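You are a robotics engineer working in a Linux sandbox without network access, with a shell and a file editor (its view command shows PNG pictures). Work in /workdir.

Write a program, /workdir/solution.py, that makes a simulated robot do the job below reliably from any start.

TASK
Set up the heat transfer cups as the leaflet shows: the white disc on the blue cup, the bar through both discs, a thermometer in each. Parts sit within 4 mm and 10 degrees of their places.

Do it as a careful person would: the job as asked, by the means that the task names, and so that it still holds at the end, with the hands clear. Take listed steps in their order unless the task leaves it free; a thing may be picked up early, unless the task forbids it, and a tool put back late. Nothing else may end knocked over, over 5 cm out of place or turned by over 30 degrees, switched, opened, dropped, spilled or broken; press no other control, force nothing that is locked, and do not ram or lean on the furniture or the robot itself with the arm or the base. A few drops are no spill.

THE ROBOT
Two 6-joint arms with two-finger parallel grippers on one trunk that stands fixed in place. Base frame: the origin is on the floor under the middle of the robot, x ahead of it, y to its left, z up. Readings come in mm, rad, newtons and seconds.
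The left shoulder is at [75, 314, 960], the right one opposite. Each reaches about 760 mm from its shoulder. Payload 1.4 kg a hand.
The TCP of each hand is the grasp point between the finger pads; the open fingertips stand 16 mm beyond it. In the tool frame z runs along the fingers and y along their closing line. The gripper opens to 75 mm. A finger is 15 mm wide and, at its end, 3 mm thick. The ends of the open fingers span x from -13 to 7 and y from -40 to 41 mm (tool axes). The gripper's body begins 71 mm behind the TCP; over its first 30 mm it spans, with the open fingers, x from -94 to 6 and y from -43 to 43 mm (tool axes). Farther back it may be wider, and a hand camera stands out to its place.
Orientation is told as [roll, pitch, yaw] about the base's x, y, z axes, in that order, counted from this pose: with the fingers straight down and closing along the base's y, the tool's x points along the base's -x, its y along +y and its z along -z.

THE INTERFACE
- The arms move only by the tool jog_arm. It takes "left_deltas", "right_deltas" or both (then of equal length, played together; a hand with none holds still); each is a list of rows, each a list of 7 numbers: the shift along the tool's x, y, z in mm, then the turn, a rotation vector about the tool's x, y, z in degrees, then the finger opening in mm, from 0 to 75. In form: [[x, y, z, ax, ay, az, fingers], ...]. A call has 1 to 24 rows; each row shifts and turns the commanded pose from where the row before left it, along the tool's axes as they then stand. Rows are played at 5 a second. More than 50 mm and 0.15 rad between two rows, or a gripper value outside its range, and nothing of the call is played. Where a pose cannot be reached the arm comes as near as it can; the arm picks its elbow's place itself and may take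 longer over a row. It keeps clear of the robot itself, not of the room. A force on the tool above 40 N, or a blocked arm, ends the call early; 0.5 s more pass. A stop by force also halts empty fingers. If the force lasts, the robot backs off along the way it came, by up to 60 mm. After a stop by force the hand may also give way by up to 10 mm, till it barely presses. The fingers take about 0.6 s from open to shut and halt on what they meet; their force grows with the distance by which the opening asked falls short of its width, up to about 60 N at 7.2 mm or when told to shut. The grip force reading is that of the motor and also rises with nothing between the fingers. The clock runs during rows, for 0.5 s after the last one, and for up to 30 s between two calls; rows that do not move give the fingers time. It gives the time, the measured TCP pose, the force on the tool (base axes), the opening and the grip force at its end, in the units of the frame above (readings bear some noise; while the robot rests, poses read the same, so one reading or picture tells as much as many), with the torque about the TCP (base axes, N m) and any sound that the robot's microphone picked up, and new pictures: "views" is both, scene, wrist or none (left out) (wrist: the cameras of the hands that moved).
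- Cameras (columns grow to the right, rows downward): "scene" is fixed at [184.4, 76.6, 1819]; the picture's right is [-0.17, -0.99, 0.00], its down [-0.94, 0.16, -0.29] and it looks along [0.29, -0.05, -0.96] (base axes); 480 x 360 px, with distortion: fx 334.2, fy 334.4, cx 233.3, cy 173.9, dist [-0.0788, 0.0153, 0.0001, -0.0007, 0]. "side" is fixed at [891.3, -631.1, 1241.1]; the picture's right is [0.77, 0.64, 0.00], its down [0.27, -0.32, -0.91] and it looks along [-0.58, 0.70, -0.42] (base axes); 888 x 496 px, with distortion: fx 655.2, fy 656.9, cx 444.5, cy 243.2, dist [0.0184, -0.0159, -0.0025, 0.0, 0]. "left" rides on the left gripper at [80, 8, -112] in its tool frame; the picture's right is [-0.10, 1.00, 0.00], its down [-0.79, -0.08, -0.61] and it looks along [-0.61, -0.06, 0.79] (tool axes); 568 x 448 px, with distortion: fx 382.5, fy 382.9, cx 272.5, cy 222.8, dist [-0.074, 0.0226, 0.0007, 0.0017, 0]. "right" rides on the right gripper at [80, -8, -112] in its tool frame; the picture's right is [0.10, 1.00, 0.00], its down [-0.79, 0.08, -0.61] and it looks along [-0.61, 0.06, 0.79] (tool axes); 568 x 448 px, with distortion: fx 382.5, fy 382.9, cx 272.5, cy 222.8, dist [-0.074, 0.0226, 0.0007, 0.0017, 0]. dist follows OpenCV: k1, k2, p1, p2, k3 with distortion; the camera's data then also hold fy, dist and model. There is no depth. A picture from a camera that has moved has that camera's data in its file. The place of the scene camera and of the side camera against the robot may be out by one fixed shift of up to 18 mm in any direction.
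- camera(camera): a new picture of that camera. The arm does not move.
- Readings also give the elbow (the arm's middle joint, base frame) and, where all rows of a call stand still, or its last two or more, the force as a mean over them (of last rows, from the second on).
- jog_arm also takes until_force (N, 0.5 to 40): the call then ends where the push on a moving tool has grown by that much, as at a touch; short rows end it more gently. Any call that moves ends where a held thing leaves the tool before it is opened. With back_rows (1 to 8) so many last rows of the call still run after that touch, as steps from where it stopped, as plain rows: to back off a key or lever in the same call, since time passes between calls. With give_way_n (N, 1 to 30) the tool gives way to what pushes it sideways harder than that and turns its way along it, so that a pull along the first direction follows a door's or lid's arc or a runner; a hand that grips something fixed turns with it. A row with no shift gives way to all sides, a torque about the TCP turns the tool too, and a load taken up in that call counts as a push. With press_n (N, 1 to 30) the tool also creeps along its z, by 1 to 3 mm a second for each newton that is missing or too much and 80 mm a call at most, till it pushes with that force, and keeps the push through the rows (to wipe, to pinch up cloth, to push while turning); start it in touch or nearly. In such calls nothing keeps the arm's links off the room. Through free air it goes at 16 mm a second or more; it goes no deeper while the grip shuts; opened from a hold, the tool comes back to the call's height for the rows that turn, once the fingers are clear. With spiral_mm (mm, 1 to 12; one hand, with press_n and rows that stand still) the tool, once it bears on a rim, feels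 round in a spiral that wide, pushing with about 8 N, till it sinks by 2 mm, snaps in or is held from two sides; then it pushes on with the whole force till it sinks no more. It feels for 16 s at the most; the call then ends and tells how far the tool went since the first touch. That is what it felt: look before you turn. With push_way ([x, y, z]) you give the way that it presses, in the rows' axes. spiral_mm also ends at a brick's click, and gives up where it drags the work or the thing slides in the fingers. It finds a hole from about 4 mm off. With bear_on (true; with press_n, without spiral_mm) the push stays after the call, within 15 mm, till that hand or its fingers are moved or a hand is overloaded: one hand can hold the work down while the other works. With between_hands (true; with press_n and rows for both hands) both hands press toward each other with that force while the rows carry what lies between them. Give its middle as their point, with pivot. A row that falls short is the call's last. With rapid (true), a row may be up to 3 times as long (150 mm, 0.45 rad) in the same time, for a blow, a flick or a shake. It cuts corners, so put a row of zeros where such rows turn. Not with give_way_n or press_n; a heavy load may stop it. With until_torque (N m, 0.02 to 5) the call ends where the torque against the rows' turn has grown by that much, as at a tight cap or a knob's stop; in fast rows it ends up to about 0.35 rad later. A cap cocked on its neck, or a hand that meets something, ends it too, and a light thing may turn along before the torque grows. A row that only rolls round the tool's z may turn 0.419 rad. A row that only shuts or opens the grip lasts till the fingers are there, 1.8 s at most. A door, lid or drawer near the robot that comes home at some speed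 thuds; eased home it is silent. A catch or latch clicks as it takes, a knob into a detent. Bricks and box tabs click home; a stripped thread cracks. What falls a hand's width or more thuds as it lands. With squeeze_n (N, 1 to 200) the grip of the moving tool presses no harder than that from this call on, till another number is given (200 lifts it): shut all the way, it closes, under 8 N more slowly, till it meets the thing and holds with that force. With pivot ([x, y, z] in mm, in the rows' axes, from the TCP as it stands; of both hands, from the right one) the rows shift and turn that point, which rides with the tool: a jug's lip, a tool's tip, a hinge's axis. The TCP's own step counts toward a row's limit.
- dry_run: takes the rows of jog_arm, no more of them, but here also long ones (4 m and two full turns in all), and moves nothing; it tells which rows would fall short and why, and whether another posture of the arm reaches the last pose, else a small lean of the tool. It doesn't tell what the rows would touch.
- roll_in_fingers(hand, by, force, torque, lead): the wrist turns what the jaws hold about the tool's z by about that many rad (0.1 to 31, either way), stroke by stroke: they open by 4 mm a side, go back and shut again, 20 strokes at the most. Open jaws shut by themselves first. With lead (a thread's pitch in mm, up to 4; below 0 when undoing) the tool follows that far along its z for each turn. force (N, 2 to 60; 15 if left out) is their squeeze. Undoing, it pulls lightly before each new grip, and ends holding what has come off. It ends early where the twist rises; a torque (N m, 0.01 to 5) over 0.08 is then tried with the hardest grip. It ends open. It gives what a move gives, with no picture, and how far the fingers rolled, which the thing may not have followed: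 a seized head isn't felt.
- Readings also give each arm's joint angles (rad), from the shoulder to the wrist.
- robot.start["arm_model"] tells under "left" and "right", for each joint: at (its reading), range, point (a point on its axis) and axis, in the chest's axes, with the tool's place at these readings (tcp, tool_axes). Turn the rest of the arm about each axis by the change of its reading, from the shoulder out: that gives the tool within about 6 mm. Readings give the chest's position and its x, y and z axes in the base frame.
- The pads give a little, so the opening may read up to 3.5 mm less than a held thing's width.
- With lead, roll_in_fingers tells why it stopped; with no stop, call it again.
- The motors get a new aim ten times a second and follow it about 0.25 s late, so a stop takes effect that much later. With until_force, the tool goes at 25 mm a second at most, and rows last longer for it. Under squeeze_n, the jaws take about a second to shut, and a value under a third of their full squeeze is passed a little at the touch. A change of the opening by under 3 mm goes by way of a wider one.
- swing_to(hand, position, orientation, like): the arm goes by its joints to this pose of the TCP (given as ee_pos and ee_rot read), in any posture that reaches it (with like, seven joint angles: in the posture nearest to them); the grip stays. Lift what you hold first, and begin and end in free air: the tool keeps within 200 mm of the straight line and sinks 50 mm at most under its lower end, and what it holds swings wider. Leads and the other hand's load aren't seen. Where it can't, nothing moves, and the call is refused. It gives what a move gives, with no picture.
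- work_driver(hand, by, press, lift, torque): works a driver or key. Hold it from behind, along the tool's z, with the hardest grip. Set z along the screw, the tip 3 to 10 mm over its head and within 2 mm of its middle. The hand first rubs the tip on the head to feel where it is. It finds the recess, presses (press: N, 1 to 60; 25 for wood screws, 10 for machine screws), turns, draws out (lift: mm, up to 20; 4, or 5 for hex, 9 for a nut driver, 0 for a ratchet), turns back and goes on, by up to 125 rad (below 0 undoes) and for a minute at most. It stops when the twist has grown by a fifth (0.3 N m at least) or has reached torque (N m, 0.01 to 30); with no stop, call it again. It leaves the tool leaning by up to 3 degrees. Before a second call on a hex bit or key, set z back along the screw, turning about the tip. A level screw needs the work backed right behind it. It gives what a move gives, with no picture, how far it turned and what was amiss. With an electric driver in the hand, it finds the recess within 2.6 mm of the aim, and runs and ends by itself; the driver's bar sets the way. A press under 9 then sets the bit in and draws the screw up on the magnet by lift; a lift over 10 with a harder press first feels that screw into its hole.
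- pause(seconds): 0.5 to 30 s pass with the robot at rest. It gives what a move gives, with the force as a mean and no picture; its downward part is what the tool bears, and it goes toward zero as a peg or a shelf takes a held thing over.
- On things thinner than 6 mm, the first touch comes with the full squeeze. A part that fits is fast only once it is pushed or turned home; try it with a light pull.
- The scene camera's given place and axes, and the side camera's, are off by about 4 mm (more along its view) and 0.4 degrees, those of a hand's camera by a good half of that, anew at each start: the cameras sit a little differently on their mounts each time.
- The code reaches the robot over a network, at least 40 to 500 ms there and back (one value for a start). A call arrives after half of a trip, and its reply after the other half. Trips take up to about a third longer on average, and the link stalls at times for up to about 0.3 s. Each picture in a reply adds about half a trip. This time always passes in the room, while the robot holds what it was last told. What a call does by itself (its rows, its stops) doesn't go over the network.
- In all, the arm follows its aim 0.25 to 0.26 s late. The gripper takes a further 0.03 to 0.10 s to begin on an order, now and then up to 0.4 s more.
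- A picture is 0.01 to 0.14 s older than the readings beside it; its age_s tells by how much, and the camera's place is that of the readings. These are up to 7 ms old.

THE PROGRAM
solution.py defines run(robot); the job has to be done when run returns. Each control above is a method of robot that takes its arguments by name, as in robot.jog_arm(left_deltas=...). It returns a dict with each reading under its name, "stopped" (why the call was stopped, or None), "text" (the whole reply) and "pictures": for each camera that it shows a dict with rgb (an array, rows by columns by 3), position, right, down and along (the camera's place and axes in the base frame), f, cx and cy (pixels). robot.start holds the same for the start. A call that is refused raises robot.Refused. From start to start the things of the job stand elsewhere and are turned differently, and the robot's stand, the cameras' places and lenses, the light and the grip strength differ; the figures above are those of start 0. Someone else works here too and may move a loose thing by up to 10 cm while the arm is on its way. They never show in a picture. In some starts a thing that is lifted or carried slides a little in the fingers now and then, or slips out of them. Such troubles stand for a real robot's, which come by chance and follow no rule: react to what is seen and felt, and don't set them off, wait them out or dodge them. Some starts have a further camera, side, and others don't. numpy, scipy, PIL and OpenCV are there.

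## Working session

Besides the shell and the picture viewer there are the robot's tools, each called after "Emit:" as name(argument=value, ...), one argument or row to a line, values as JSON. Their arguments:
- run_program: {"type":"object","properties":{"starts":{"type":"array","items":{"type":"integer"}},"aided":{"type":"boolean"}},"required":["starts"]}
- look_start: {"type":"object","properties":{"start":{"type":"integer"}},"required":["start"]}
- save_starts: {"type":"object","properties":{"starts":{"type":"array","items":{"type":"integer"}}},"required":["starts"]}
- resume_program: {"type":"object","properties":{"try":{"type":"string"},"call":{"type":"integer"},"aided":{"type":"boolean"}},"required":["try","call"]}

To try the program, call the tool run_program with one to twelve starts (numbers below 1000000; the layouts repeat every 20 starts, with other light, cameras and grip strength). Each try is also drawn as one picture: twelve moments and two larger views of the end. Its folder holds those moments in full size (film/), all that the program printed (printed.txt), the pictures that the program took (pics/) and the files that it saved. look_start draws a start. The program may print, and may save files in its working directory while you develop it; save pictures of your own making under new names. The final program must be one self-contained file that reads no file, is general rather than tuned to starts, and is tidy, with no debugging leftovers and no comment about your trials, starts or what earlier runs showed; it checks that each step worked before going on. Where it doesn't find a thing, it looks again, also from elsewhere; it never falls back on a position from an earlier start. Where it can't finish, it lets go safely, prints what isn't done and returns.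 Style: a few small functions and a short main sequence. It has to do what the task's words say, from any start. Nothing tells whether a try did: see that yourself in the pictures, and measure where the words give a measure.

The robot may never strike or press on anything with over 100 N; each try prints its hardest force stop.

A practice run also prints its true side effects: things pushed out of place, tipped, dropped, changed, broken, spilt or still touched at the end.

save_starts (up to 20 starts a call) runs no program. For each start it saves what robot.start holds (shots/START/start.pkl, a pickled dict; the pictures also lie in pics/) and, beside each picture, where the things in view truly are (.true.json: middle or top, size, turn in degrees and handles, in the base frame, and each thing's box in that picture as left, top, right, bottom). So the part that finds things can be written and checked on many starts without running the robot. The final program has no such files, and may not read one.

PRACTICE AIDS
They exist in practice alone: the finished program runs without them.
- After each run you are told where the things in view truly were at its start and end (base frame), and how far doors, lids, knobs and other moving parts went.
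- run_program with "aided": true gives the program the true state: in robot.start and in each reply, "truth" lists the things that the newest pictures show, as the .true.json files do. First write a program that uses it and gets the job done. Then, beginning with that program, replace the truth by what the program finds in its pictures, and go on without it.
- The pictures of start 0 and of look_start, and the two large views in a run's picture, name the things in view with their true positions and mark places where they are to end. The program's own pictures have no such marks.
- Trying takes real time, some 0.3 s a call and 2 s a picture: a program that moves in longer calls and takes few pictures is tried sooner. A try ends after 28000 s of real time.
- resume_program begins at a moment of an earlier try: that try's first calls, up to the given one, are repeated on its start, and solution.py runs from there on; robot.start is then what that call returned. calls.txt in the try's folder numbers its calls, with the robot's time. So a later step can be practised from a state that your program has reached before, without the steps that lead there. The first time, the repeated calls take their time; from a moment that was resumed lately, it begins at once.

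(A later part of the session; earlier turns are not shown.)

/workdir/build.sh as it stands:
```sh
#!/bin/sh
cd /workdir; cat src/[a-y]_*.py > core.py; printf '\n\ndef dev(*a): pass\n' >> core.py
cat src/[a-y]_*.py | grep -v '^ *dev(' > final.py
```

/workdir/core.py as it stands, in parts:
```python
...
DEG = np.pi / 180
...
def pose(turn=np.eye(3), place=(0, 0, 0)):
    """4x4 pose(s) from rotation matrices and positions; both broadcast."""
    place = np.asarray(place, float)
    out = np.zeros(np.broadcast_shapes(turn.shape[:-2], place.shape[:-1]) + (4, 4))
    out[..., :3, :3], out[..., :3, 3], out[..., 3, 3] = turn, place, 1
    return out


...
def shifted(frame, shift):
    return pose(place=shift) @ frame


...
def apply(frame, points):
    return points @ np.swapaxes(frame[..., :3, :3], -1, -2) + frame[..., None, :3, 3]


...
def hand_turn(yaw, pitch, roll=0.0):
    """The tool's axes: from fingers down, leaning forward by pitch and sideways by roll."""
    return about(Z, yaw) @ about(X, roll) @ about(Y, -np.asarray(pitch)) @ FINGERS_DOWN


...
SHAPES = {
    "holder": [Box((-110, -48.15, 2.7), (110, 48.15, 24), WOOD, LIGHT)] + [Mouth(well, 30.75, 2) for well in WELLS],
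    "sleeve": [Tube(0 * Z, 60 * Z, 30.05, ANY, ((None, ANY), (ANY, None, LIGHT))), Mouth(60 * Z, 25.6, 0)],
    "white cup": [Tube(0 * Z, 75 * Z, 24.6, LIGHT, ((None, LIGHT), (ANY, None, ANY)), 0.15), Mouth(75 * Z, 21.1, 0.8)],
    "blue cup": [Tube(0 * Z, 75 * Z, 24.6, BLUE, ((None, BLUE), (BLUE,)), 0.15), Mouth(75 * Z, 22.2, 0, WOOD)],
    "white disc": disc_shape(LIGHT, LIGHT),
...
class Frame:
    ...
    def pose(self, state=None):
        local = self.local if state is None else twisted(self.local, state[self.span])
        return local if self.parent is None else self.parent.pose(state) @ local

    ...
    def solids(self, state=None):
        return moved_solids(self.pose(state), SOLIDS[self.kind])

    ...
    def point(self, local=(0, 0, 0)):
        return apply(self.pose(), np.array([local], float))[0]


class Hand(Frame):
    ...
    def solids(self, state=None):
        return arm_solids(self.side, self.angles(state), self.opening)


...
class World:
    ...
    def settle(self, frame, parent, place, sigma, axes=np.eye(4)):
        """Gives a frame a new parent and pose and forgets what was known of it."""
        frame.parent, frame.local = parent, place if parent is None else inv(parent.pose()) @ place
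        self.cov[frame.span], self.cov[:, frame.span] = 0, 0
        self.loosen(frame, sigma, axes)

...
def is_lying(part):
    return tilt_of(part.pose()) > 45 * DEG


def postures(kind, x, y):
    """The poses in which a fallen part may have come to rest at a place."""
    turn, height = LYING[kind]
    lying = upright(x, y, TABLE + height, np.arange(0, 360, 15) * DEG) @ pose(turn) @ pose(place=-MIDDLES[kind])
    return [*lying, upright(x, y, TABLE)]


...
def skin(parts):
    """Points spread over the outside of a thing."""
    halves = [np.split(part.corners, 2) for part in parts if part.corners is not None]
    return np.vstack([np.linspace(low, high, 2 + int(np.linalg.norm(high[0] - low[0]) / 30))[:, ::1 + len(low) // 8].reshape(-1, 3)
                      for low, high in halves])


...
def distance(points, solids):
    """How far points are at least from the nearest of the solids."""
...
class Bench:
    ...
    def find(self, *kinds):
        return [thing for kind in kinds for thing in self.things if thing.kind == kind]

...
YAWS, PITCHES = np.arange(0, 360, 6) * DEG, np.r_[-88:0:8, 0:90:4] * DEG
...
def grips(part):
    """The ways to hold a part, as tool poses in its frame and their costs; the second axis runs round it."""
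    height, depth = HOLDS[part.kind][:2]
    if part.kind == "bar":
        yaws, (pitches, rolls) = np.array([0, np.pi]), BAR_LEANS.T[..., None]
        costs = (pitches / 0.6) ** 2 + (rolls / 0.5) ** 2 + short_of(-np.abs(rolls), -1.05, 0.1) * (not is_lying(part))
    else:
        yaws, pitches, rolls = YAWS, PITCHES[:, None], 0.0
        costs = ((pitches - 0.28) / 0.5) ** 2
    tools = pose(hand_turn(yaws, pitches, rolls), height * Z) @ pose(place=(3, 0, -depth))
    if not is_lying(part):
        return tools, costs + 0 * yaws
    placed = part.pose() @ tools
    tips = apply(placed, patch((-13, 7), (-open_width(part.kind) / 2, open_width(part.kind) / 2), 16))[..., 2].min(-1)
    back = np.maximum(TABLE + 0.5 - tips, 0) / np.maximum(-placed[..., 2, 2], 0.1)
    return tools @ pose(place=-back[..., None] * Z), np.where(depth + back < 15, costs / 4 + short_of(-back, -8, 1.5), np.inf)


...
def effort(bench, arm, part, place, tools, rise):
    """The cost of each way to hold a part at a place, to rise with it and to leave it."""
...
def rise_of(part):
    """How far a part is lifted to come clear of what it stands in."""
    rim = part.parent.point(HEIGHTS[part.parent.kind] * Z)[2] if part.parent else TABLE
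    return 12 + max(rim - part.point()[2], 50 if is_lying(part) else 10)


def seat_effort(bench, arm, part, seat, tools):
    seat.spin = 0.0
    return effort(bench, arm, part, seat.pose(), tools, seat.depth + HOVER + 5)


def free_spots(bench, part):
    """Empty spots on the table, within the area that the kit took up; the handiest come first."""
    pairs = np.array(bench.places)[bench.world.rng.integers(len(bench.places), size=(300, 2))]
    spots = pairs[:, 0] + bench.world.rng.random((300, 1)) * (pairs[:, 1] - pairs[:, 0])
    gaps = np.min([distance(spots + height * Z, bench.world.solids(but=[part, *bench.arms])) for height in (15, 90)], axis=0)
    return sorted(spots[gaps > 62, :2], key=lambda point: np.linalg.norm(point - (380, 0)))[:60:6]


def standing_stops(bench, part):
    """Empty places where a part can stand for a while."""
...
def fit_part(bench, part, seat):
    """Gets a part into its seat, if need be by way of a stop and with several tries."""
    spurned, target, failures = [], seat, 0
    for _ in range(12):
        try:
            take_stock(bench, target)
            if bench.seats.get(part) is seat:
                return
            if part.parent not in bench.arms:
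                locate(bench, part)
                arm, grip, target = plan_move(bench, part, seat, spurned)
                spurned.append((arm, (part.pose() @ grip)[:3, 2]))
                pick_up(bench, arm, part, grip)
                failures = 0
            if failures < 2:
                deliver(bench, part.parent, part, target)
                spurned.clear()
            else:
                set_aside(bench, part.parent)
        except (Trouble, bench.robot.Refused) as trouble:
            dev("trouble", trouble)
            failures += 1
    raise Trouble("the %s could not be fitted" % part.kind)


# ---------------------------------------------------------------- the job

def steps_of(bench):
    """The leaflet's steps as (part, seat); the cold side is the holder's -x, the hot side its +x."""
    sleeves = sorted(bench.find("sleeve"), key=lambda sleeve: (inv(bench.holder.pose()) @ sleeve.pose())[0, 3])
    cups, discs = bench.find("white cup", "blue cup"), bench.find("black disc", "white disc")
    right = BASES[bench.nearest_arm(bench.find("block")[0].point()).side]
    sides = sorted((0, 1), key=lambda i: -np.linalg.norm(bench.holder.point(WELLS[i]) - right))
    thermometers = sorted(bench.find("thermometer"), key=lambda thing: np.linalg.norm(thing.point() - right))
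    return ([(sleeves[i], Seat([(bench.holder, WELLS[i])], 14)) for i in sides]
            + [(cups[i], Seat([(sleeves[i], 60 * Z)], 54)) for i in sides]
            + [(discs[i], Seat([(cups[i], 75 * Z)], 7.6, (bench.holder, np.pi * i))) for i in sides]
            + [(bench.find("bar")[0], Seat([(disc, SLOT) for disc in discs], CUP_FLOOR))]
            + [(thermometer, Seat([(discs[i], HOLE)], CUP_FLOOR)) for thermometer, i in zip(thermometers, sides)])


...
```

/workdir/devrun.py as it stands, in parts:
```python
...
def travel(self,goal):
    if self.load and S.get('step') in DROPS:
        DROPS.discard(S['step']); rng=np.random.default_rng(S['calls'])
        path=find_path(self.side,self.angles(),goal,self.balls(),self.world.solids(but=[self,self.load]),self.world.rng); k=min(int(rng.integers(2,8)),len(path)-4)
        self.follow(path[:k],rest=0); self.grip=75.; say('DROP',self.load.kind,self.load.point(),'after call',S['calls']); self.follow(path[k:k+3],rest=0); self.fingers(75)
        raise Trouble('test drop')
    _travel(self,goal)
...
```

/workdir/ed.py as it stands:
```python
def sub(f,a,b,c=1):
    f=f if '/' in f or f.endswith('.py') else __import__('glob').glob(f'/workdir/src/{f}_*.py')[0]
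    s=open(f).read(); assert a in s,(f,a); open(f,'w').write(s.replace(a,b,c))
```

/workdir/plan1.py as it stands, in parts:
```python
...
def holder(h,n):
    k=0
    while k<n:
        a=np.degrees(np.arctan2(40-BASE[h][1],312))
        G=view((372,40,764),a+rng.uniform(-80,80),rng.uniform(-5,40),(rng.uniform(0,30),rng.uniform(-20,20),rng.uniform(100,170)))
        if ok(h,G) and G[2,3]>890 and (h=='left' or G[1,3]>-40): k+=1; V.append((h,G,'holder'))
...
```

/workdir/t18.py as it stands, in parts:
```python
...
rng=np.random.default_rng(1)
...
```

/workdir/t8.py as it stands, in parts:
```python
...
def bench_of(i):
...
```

```bash
cd /workdir && export OMP_NUM_THREADS=1 OPENBLAS_NUM_THREADS=1 && cat > t19.py <<'E'
from t8 import *
b=bench_of(int(sys.argv[1])); steps=steps_of(b)
for part,seat in steps[:7]:
    b.world.settle(part,seat.base,seat.pose(),np.zeros(6)); b.seats[part]=seat
part,seat=steps[7]; b.seats.pop(part)
print('holder',b.holder.point(),'block',b.find('block')[0].point(), free_spots(b,part)[:3])
p=free_spots(b,part)[0]
for k in range(0,24,2):
    pl=postures(part.kind,*p)[k]; b.world.settle(part,None,pl,np.zeros(6))
    tools,costs=grips(part)
    taking=costs+[effort(b,arm,part,part.pose(),tools,rise_of(part)+5) for arm in b.arms]
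    seating=np.array([seat_effort(b,arm,part,seat,tools) for arm in b.arms]).min(2,keepdims=True)
    st=[np.array([seat_effort(b,arm,part,s,tools) for arm in b.arms]).min(2,keepdims=True) for s in standing_stops(b,part)]
    az=np.degrees(np.arctan2(pl[1,2],pl[0,2]))
    f=lambda c:[ (int(PITCHES[np.isfinite(x).any(1)].min()/DEG),int(PITCHES[np.isfinite(x).any(1)].max()/DEG)) if np.isfinite(x).any() else None for x in c]
    print(f'az {az:.0f} gap {distance(apply(pl,skin(SHAPES[part.kind])),b.world.solids(but=[part])).min():.0f} grips',f([costs]),'taking',f(taking),'%.1f'%taking.min(),'seating',f(seating),'stops',[f(s) for s in st],'tot',(taking+seating).min(),[(taking+s).min() for s in st])
E
python t19.py 0; python t19.py 3
```

```text
holder [501. 102. 740.] block [ 764.5 -119.5  740. ] [array([388.41,  -2.39]), array([355.37,  12.11]), array([351.16,  13.99])]
az 0 gap 37 grips [(-88, 88)] taking [None, (88, 88)] 42.9 seating [(-80, 88), (-80, 88)] stops [[None, (59, 88)], [(-80, 88), (-80, 88)], [(-80, 88), (-72, 88)]] tot 42.90949566904612 [np.float64(42.90949566904612), np.float64(42.90949566904612), np.float64(42.90949566904612)]
az 30 gap 15 grips [(-88, 88)] taking [(-88, -88), None] 39.4 seating [(-80, 88), (-80, 88)] stops [[None, (59, 88)], [(-80, 88), (-80, 88)], [(-80, 88), (-72, 88)]] tot inf [np.float64(inf), np.float64(inf), np.float64(inf)]
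az 60 gap 15 grips [(-88, 88)] taking [(-88, -72), None] 25.3 seating [(-80, 88), (-80, 88)] stops [[None, (59, 88)], [(-80, 88), (-80, 88)], [(-80, 88), (-72, 88)]] tot 27.169535307868117 [np.float64(inf), np.float64(27.169535307868117), np.float64(27.279510449247216)]
az 90 gap 39 grips [(-88, 88)] taking [(-88, 76), (84, 88)] 10.2 seating [(-80, 88), (-80, 88)] stops [[None, (59, 88)], [(-80, 88), (-80, 88)], [(-80, 88), (-72, 88)]] tot 10.9511008271488 [np.float64(27.611011506168722), np.float64(10.9511008271488), np.float64(10.562398888156658)]
az 120 gap 81 grips [(-88, 88)] taking [(-88, -56), (-88, 88)] 10.2 seating [(-80, 88), (-80, 88)] stops [[None, (59, 88)], [(-80, 88), (-80, 88)], [(-80, 88), (-72, 88)]] tot 10.951100827147945 [np.float64(11.342347589608712), np.float64(10.951100827147945), np.float64(10.562398888155803)]
az 150 gap 76 grips [(-88, 88)] taking [(-88, -72), (-88, 88)] 8.8 seating [(-80, 88), (-80, 88)] stops [[None, (59, 88)], [(-80, 88), (-80, 88)], [(-80, 88), (-72, 88)]] tot 8.791809352575381 [np.float64(8.791809352575381), np.float64(8.791809352575381), np.float64(8.791809352575381)]
az 180 gap 30 grips [(-88, 88)] taking [(-88, -80), (-88, -80)] 12.7 seating [(-80, 88), (-80, 88)] stops [[None, (59, 88)], [(-80, 88), (-80, 88)], [(-80, 88), (-72, 88)]] tot 14.540795226024601 [np.float64(inf), np.float64(14.540795226024601), np.float64(14.650770367403696)]
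az -150 gap 5 grips [(-88, 88)] taking [(-88, 88), (-88, -72)] 8.8 seating [(-80, 88), (-80, 88)] stops [[None, (59, 88)], [(-80, 88), (-80, 88)], [(-80, 88), (-72, 88)]] tot 8.791809352573667 [np.float64(inf), np.float64(8.791809352573667), np.float64(8.791902870963359)]
az -120 gap 6 grips [(-88, 88)] taking [(-88, 88), (-88, -56)] 10.2 seating [(-80, 88), (-80, 88)] stops [[None, (59, 88)], [(-80, 88), (-80, 88)], [(-80, 88), (-72, 88)]] tot 11.367775014003886 [np.float64(inf), np.float64(11.367775014003886), np.float64(11.466997976380263)]
az -90 gap 33 grips [(-88, 88)] taking [(84, 88), (-88, 88)] 10.2 seating [(-80, 88), (-80, 88)] stops [[None, (59, 88)], [(-80, 88), (-80, 88)], [(-80, 88), (-72, 88)]] tot 11.429569290294019 [np.float64(11.613356615440678), np.float64(11.429569290294019), np.float64(11.429569290294019)]
az -60 gap 80 grips [(-88, 88)] taking [None, (-88, 88)] 8.8 seating [(-80, 88), (-80, 88)] stops [[None, (59, 88)], [(-80, 88), (-80, 88)], [(-80, 88), (-72, 88)]] tot 8.791809352574525 [np.float64(8.791809352574525), np.float64(8.791809352574525), np.float64(8.791809352574525)]
az -30 gap 78 grips [(-88, 88)] taking [None, (-88, 88)] 13.1 seating [(-80, 88), (-80, 88)] stops [[None, (59, 88)], [(-80, 88), (-80, 88)], [(-80, 88), (-72, 88)]] tot 13.064798856517394 [np.float64(13.064798856517394), np.float64(13.064798856517394), np.float64(13.064798856517394)]
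holder [428.  -7. 740.] block [ 427. -366.  740.] [array([429.22, 126.83]), array([461.25, 136.79]), array([ 436.78, -166.01])]
az 0 gap 2 grips [(-88, 88)] taking [None, None] inf seating [(-80, 88), (-72, 88)] stops [[(64, 88), (-80, 88)], [(-80, 88), (-72, 88)], [(-80, 88), (-80, 88)]] tot inf [np.float64(inf), np.float64(inf), np.float64(inf)]
az 30 gap -5 grips [(-88, 88)] taking [(84, 88), None] 31.0 seating [(-80, 88), (-72, 88)] stops [[(64, 88), (-80, 88)], [(-80, 88), (-72, 88)], [(-80, 88), (-80, 88)]] tot 30.96751815435551 [np.float64(30.96751815435551), np.float64(30.96751815435551), np.float64(36.14493283209765)]
az 60 gap -5 grips [(-88, 88)] taking [(-88, 88), None] 10.6 seating [(-80, 88), (-72, 88)] stops [[(64, 88), (-80, 88)], [(-80, 88), (-72, 88)], [(-80, 88), (-80, 88)]] tot 10.635082452611522 [np.float64(10.635082452611522), np.float64(10.635082452611522), np.float64(10.825748425625067)]
az 90 gap -5 grips [(-88, 88)] taking [(-88, 88), None] 8.8 seating [(-80, 88), (-72, 88)] stops [[(64, 88), (-80, 88)], [(-80, 88), (-72, 88)], [(-80, 88), (-80, 88)]] tot 8.791809352574525 [np.float64(8.791809352574525), np.float64(8.791809352574525), np.float64(8.805937509215168)]
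az 120 gap 18 grips [(-88, 88)] taking [(-88, -56), (-88, -88)] 10.2 seating [(-80, 88), (-72, 88)] stops [[(64, 88), (-80, 88)], [(-80, 88), (-72, 88)], [(-80, 88), (-80, 88)]] tot 11.024909110838077 [np.float64(inf), np.float64(11.024909110838077), np.float64(10.554657317304937)]
az 150 gap 52 grips [(-88, 88)] taking [(-88, -56), (-88, 88)] 10.2 seating [(-80, 88), (-72, 88)] stops [[(64, 88), (-80, 88)], [(-80, 88), (-72, 88)], [(-80, 88), (-80, 88)]] tot 11.024909110838932 [np.float64(28.336385383195786), np.float64(11.024909110838932), np.float64(10.554657317305791)]
az 180 gap 7 grips [(-88, 88)] taking [None, None] inf seating [(-80, 88), (-72, 88)] stops [[(64, 88), (-80, 88)], [(-80, 88), (-72, 88)], [(-80, 88), (-80, 88)]] tot inf [np.float64(inf), np.float64(inf), np.float64(inf)]
az -150 gap -8 grips [(-88, 88)] taking [None, None] inf seating [(-80, 88), (-72, 88)] stops [[(64, 88), (-80, 88)], [(-80, 88), (-72, 88)], [(-80, 88), (-80, 88)]] tot inf [np.float64(inf), np.float64(inf), np.float64(inf)]
az -120 gap -8 grips [(-88, 88)] taking [None, None] inf seating [(-80, 88), (-72, 88)] stops [[(64, 88), (-80, 88)], [(-80, 88), (-72, 88)], [(-80, 88), (-80, 88)]] tot inf [np.float64(inf), np.float64(inf), np.float64(inf)]
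az -90 gap -8 grips [(-88, 88)] taking [None, None] inf seating [(-80, 88), (-72, 88)] stops [[(64, 88), (-80, 88)], [(-80, 88), (-72, 88)], [(-80, 88), (-80, 88)]] tot inf [np.float64(inf), np.float64(inf), np.float64(inf)]
az -60 gap 21 grips [(-88, 88)] taking [None, None] inf seating [(-80, 88), (-72, 88)] stops [[(64, 88), (-80, 88)], [(-80, 88), (-72, 88)], [(-80, 88), (-80, 88)]] tot inf [np.float64(inf), np.float64(inf), np.float64(inf)]
az -30 gap 53 grips [(-88, 88)] taking [None, (-88, -88)] 49.8 seating [(-80, 88), (-72, 88)] stops [[(64, 88), (-80, 88)], [(-80, 88), (-72, 88)], [(-80, 88), (-80, 88)]] tot inf [np.float64(inf), np.float64(inf), np.float64(inf)]
```

```bash
cd /workdir && ls runs | tr '\n' ' '; grep -H -iE "left the|slipped|thud|leaves" runs/*/log.txt | cut -c1-260 | head -20; grep -H "slid" runs/01[3-6]*/log.txt | cut -c1-200 | head -40
```

```text
002_start5 003_start17 004_start18 005_start38 006_start58 007_start58 008_start58 009_start58 010_start58 011_start58 012_start58 013_start23 013_start58 014_start20 014_start21 014_start22 014_start25 014_start30 014_start35 015_start40 015_start41 015_start44 015_start45 015_start46 015_start47 015_start48 015_start49 015_start50 015_start51 015_start52 015_start55 016_start60 016_start61 016_start62 016_start63 016_start64 016_start65 016_start66 016_start67 016_start68 016_start69 016_start70 016_start71 runs/015_start44/log.txt:  TEXT 720 stopped in row 13 (right hand): the held thing left the tool; the commanded pose is now the measured one ['stops so far: 1', 'stopped in row 13 (right hand): the held thing left the tool; the commanded pose is now the measur
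runs/015_start44/log.txt:TROUBLE c720 the right arm stopped: stopped in row 13 (right hand): the held thing left the tool; the commanded pose is now the measured one @ ['deliver:1545', 'put_in:1501', 'travel:1022', 'follow:974', 'play:964']
runs/015_start50/log.txt:  TEXT 26 stopped in row 9 (right hand): the held thing left the tool; the commanded pose is now the measured one ['stopped in row 9 (right hand): the held thing left the tool; the commanded pose is now the measured one']
runs/015_start50/log.txt:TROUBLE c26 the right arm stopped: stopped in row 9 (right hand): the held thing left the tool; the commanded pose is now the measured one @ ['deliver:1545', 'put_in:1501', 'travel:1022', 'follow:974', 'play:964']
runs/016_start60/log.txt:  slid white disc 0.5 0.77 [ -0.2  -0.2  -0.    0.   -0.  -31.3]
runs/016_start60/log.txt:  slid stand 0.53 0.65 [ 3.8 -9.8 -0.   0.1  0.   0.4]
runs/016_start61/log.txt:  slid sleeve 0.08 0.6 [ 86.8 -29.6   0.    0.   -0.   -0.1]
runs/016_start61/log.txt:  slid white disc 0.49 0.68 [ 3.4 -3.9 -1.8  3.5  3.8  0.5]
runs/016_start61/log.txt:  slid holder 0.61 0.7 [ 0.5  0.9  0.1 -0.1  0.1  1. ]
runs/016_start61/log.txt:  slid block 0.7 0.78 [ 3.3  3.3  0.3  0.   0.  -0.3]
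runs/016_start61/log.txt:  slid bar 0.57 0.68 [ 2.5  0.1  1.4  0.4 -2.1  0. ]
runs/016_start61/log.txt:  slid bar 0.53 0.7 [-3.7  0.7 -1.7 -0.3  2.5  0.4]
runs/016_start61/log.txt:  slid bar 0.53 0.7 [ 4.5  1.1  0.5  0.6 -3.  -2. ]
runs/016_start61/log.txt:  slid bar 0.54 0.69 [-5.1 -2.3  0.7 -0.8  3.1  1.9]
runs/016_start61/log.txt:  slid bar 0.49 0.65 [ 5.6  1.2  0.5  0.6 -3.2 -1.8]
runs/016_start61/log.txt:  slid bar 0.54 0.71 [-3.4  2.  -0.4  0.6  2.6  0.8]
runs/016_start61/log.txt:  slid thermometer 0.43 0.58 [28.   9.5  1.7  3.  -8.9  0.1]
runs/016_start61/log.txt:  slid thermometer 0.41 0.59 [27.8  9.4  4.9  3.  -8.8 -0. ]
runs/016_start61/log.txt:  slid thermometer 0.35 0.5 [11.5  1.7  3.8  0.3 -3.2  0.4]
runs/016_start62/log.txt:  slid blue cup 0.47 0.62 [-8.1 -4.9 -0.1 -4.4  3.   2.8]
runs/016_start62/log.txt:  slid blue cup 0.34 0.64 [14.   1.8 -1.6  1.5 -3.5 -1.1]
runs/016_start62/log.txt:  slid blue cup 0.45 0.62 [-5.3 -1.5  2.6 -0.8  0.2  0. ]
runs/016_start62/log.txt:  slid blue cup 0.55 0.69 [-5.3  0.7 -0.3  0.4  1.6 -0.1]
runs/016_start62/log.txt:  slid black disc 0.04 0.78 [-26.3  74.3  -0.1  -0.   -0.   11.9]
runs/016_start62/log.txt:  slid stand 0.77 0.85 [ 2.3  6.1  0.   0.  -0.   0.4]
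runs/016_start62/log.txt:  slid thermometer 0.34 0.47 [  9.8 -17.1   1.7  -5.7  -3.3   0.3]
runs/016_start64/log.txt:  slid white disc 0.63 0.79 [-0.3 -0.2 -5.1 -0.2  0.7  1.7]
runs/016_start64/log.txt:  slid bar 0.43 0.66 [ 9.8 -3.7 -0.3 -1.8 -4.5 -0.9]
runs/016_start65/log.txt:  slid sleeve 0.19 0.66 [ 1.5 -0.4 -9.1 -0.3 -0.6  0.4]
runs/016_start65/log.txt:  slid thermometer 0.39 0.53 [ 3.6  2.   2.7  0.4 -0.7  0. ]
runs/016_start65/log.txt:  slid thermometer 0.62 0.74 [ 9.5  5.1 -3.2  1.8 -3.1  0.1]
runs/016_start66/log.txt:  slid block 0.69 0.8 [ 1.9  5.6  0.1 -0.  -0.  -0.1]
runs/016_start67/log.txt:  slid sleeve 0.45 0.61 [-2.6  2.5  4.8  3.2 -0.8 -4.8]
runs/016_start67/log.txt:  slid sleeve 0.38 0.57 [ 3.2 -2.  -4.3 -2.2 -0.3  3.1]
runs/016_start67/log.txt:  slid sleeve 0.52 0.64 [-1.5 -1.8  0.1 -2.  -1.8  2.9]
runs/016_start67/log.txt:  slid sleeve 0.48 0.61 [-3.6  2.5  2.6  2.9  3.2 -4.4]
runs/016_start67/log.txt:  slid sleeve 0.44 0.58 [ 1.5 -0.9 -3.3 -1.4 -2.8  2.7]
runs/016_start67/log.txt:  slid sleeve 0.46 0.57 [ 2.2  1.5  1.8  1.5 -1.7 -2.3]
runs/016_start67/log.txt:  slid white cup 0.06 0.85 [-32.2  36.5   0.    0.   -0.    0.3]
runs/016_start67/log.txt:  slid thermometer 0.4 0.5 [ -1.7  -0.3 -14.1  -0.1   1.1   0.2]
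runs/016_start67/log.txt:  slid thermometer 0.4 0.57 [14.9  1.  12.3  0.4 -4.9 -0.6]
runs/016_start67/log.txt:  slid thermometer 0.46 0.59 [ 2.8 -9.4  9.7 -3.  -0.9  3.9]
runs/016_start68/log.txt:  slid sleeve 0.13 0.63 [-3.9 53.4 -0.  -0.1 -0.   0. ]
runs/016_start69/log.txt:  slid black disc 0.46 0.56 [-3.1  9.1  0.1 -0.  -0.  21.2]
```

```bash
cd /workdir && grep -B8 -A12 "held thing left" runs/015_start44/log.txt | cut -c1-220 | head -50; cat runs/015_start44/printed.txt | head; ls runs/015_start44 | grep -v -E '^(o|b)[0-9]'
```

```text
pic 179 c713 t1639 right [0.87 s1] whi 0.94/211 | [0.87 s0] whi 0.94/211
  TEXT 714 None ['stops so far: 1']
  TEXT 715 None ['stops so far: 1']
  TEXT 716 None ['stops so far: 1']
  TEXT 717 None ['stops so far: 1']
  grip c717 opening 56.3 force 30.7 point [-4.2  0.1  9.8]
  TEXT 718 None ['stops so far: 1']
pic 180 c719 t1651 right [0.68 s1] whi 0.73/241
  TEXT 720 stopped in row 13 (right hand): the held thing left the tool; the commanded pose is now the measured one ['stops so far: 1', 'stopped in row 13 (right hand): the held thing left the tool; the commanded pose is
TROUBLE c720 the right arm stopped: stopped in row 13 (right hand): the held thing left the tool; the commanded pose is now the measured one @ ['deliver:1545', 'put_in:1501', 'travel:1022', 'follow:974', 'play:964']
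  TEXT 721 None ['stops so far: 1']
  TEXT 722 None ['stops so far: 1']
  TEXT 723 None ['stops so far: 1']
pic 181 c724 t1666 scene [0.40 s0] whi 0.54/44
  TEXT 725 None ['stops so far: 1']
  TEXT 726 None ['stops so far: 1']
pic  slot white disc 276 0.84/0.46
pic 182 c727 t1676 right [0.58 s4] whi 0.66/145 | [0.85 s0] whi 0.94/140
PLAN white disc [ 351.7 -214.7  740. ] yaw -84 left pitch 32 cost 0.4 direct
  TEXT 728 None ['stops so far: 1']
  TEXT 729 None ['stops so far: 1']
  TEXT 730 None ['stops so far: 1']
done
real 2269 cpu 343
calls.txt
film
film.png
log.txt
pics
printed.txt
solution.py
step0.pkl
step1.pkl
step2.pkl
step3.pkl
step4.pkl
step5.pkl
step6.pkl
step7.pkl
step8.pkl
```

```bash
cd /workdir && export OMP_NUM_THREADS=1 OPENBLAS_NUM_THREADS=1 && mkdir -p bak/src6 && cp src/* bak/src6/ && cat > /tmp/e40.py <<'E'
from ed import sub
sub('j','''    tools = pose(hand_turn(yaws, pitches, rolls), height * Z) @ pose(place=(3, 0, -depth))
    if not is_lying(part):
        return tools, costs + 0 * yaws
''','''    tools, costs = pose(hand_turn(yaws, pitches, rolls), height * Z) @ pose(place=(3, 0, -depth)), costs + 0 * yaws
    if not is_lying(part):
        return tools, costs
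    if part.kind == "thermometer":
        tools, costs = np.vstack([shifted(tools, -drop * Z) for drop in (0, 55, 105)]), np.vstack([costs, costs + 8, costs + 16])
''')
sub('m','''def steps_of''','''def steps_of''')
sub('k','''    spurned, target, failures = [], seat, 0
    for _ in range(12):
''','''    spurned, target, failures, troubles = [], seat, 0, []
    for _ in range(12):
''')
sub('k','''            failures += 1
''','''            failures += 1
            troubles.append(str(trouble))
            if troubles.count(str(trouble)) > 3:
                raise
''')
sub('devrun.py','k=min(int(rng.integers(2,8)),len(path)-4)','k=min(int(rng.integers(4,12)),len(path)-4)')
E
PYTHONPATH=. python /tmp/e40.py && ./build.sh && time python t18.py 0 1 2 3 4 5
```

```text
eve 2 / 24 105: l42 c1 | 150: r31 c1 | -90: r51 c3 | 165: r32 c1 | 45: l30 c1 | -60: r25 c3 | 0: l25 c19R l20 c0 | -60: r25 c2 | -75: l36 c6 | 30: l13 c12RL l42 c0 | 45: l21 c15RL l42 c0 | 150: l38 c1 | 120: l50 c1 | 30: l2 c14RL l22 c1 | 180: r42 c2 | -30: l6 c25RL l26 c1 | 105: l42 c0 | 0:XX | 30: l12 c12RL l32 c1 | 105: l40 c1 | -165: l34 c5 | -60: l25 c4 | -165:XX | 15: l18 c34RL r42 c2
cup 5 / 24 150: l43 c2 | -60: r25 c6 | 15:XX | 105: l31 c3 | -150: l26 c1 | -150: l42 c0 | -90: r40 c4 | 180: l43 c2 | -60:XX | -30:XX | 30:XX | 135: r31 c7R l28 c0 | -105: l22 c4 | -150: l25 c3 | -90:XX | 165: r51 c1 | 90: l42 c0 | -30: l25 c2 | -30: l22 c2 | 15: l25 c3 | 165: l31 c4 | 165: l27 c9 | -135: r45 c3 | 90: l27 c1
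bar 8 / 24 120: l12 c19 | -90: r32 c8 | -105: r32 c8 | -45: r48 c26RL r32 c8 | -75:XX | -75: r41 c20 | 30:XX | -90: r33 c9 | -165:XX | 90:XX | 75:XX | -15:XX | 75:XX | -75: r32 c51RL r32 c8 | 60: l41 c32 | 45: l32 c17R r20 c1 | 90: r8 c47RL r32 c12 | 165: r32 c8 | -30: r41 c13 | -165: r32 c8 | -15:XX | 45: l41 c13R r34 c1 | 120: l17 c25 | -165: r24 c9
ter 6 / 24 -75: r14 c17 | 135: r15 c28 | -15:XX | -75:XX | 165: l18 c30 | 30:XX | -105: r21 c11 | 0:XX | -135: r17 c16R l64 c3 | 45:XX | 60: r9 c26R l48 c1 | 15: r5 c20 | -60: r17 c9 | -135: r25 c12 | 45: r9 c15 | -105: r9 c34R r36 c0 | 30:XX | 75: r1 c23 | -105: r17 c9 | 120: r17 c9 | 30: r5 c30R l32 c0 | -150: l17 c10 | -30: r13 c25R r52 c2 | -120: r17 c16R r52 c2
real	1m18.723s
user	1m18.500s
sys	0m0.454s
```

```bash
cd /workdir && cat > solution.py <<'E'
import sys,os
sys.path.insert(0,'/workdir')
import devrun
DROPS={72:(0,),73:(1,6),74:(2,),75:(3,),76:(4,7),77:(5,8),78:(6,),79:(7,),80:(8,),81:(0,2),82:(1,3),83:(4,6)}
def run(robot): devrun.run(robot,drops=DROPS[int(os.getcwd().split('start')[-1])])
E
```

```text
(no output)
```

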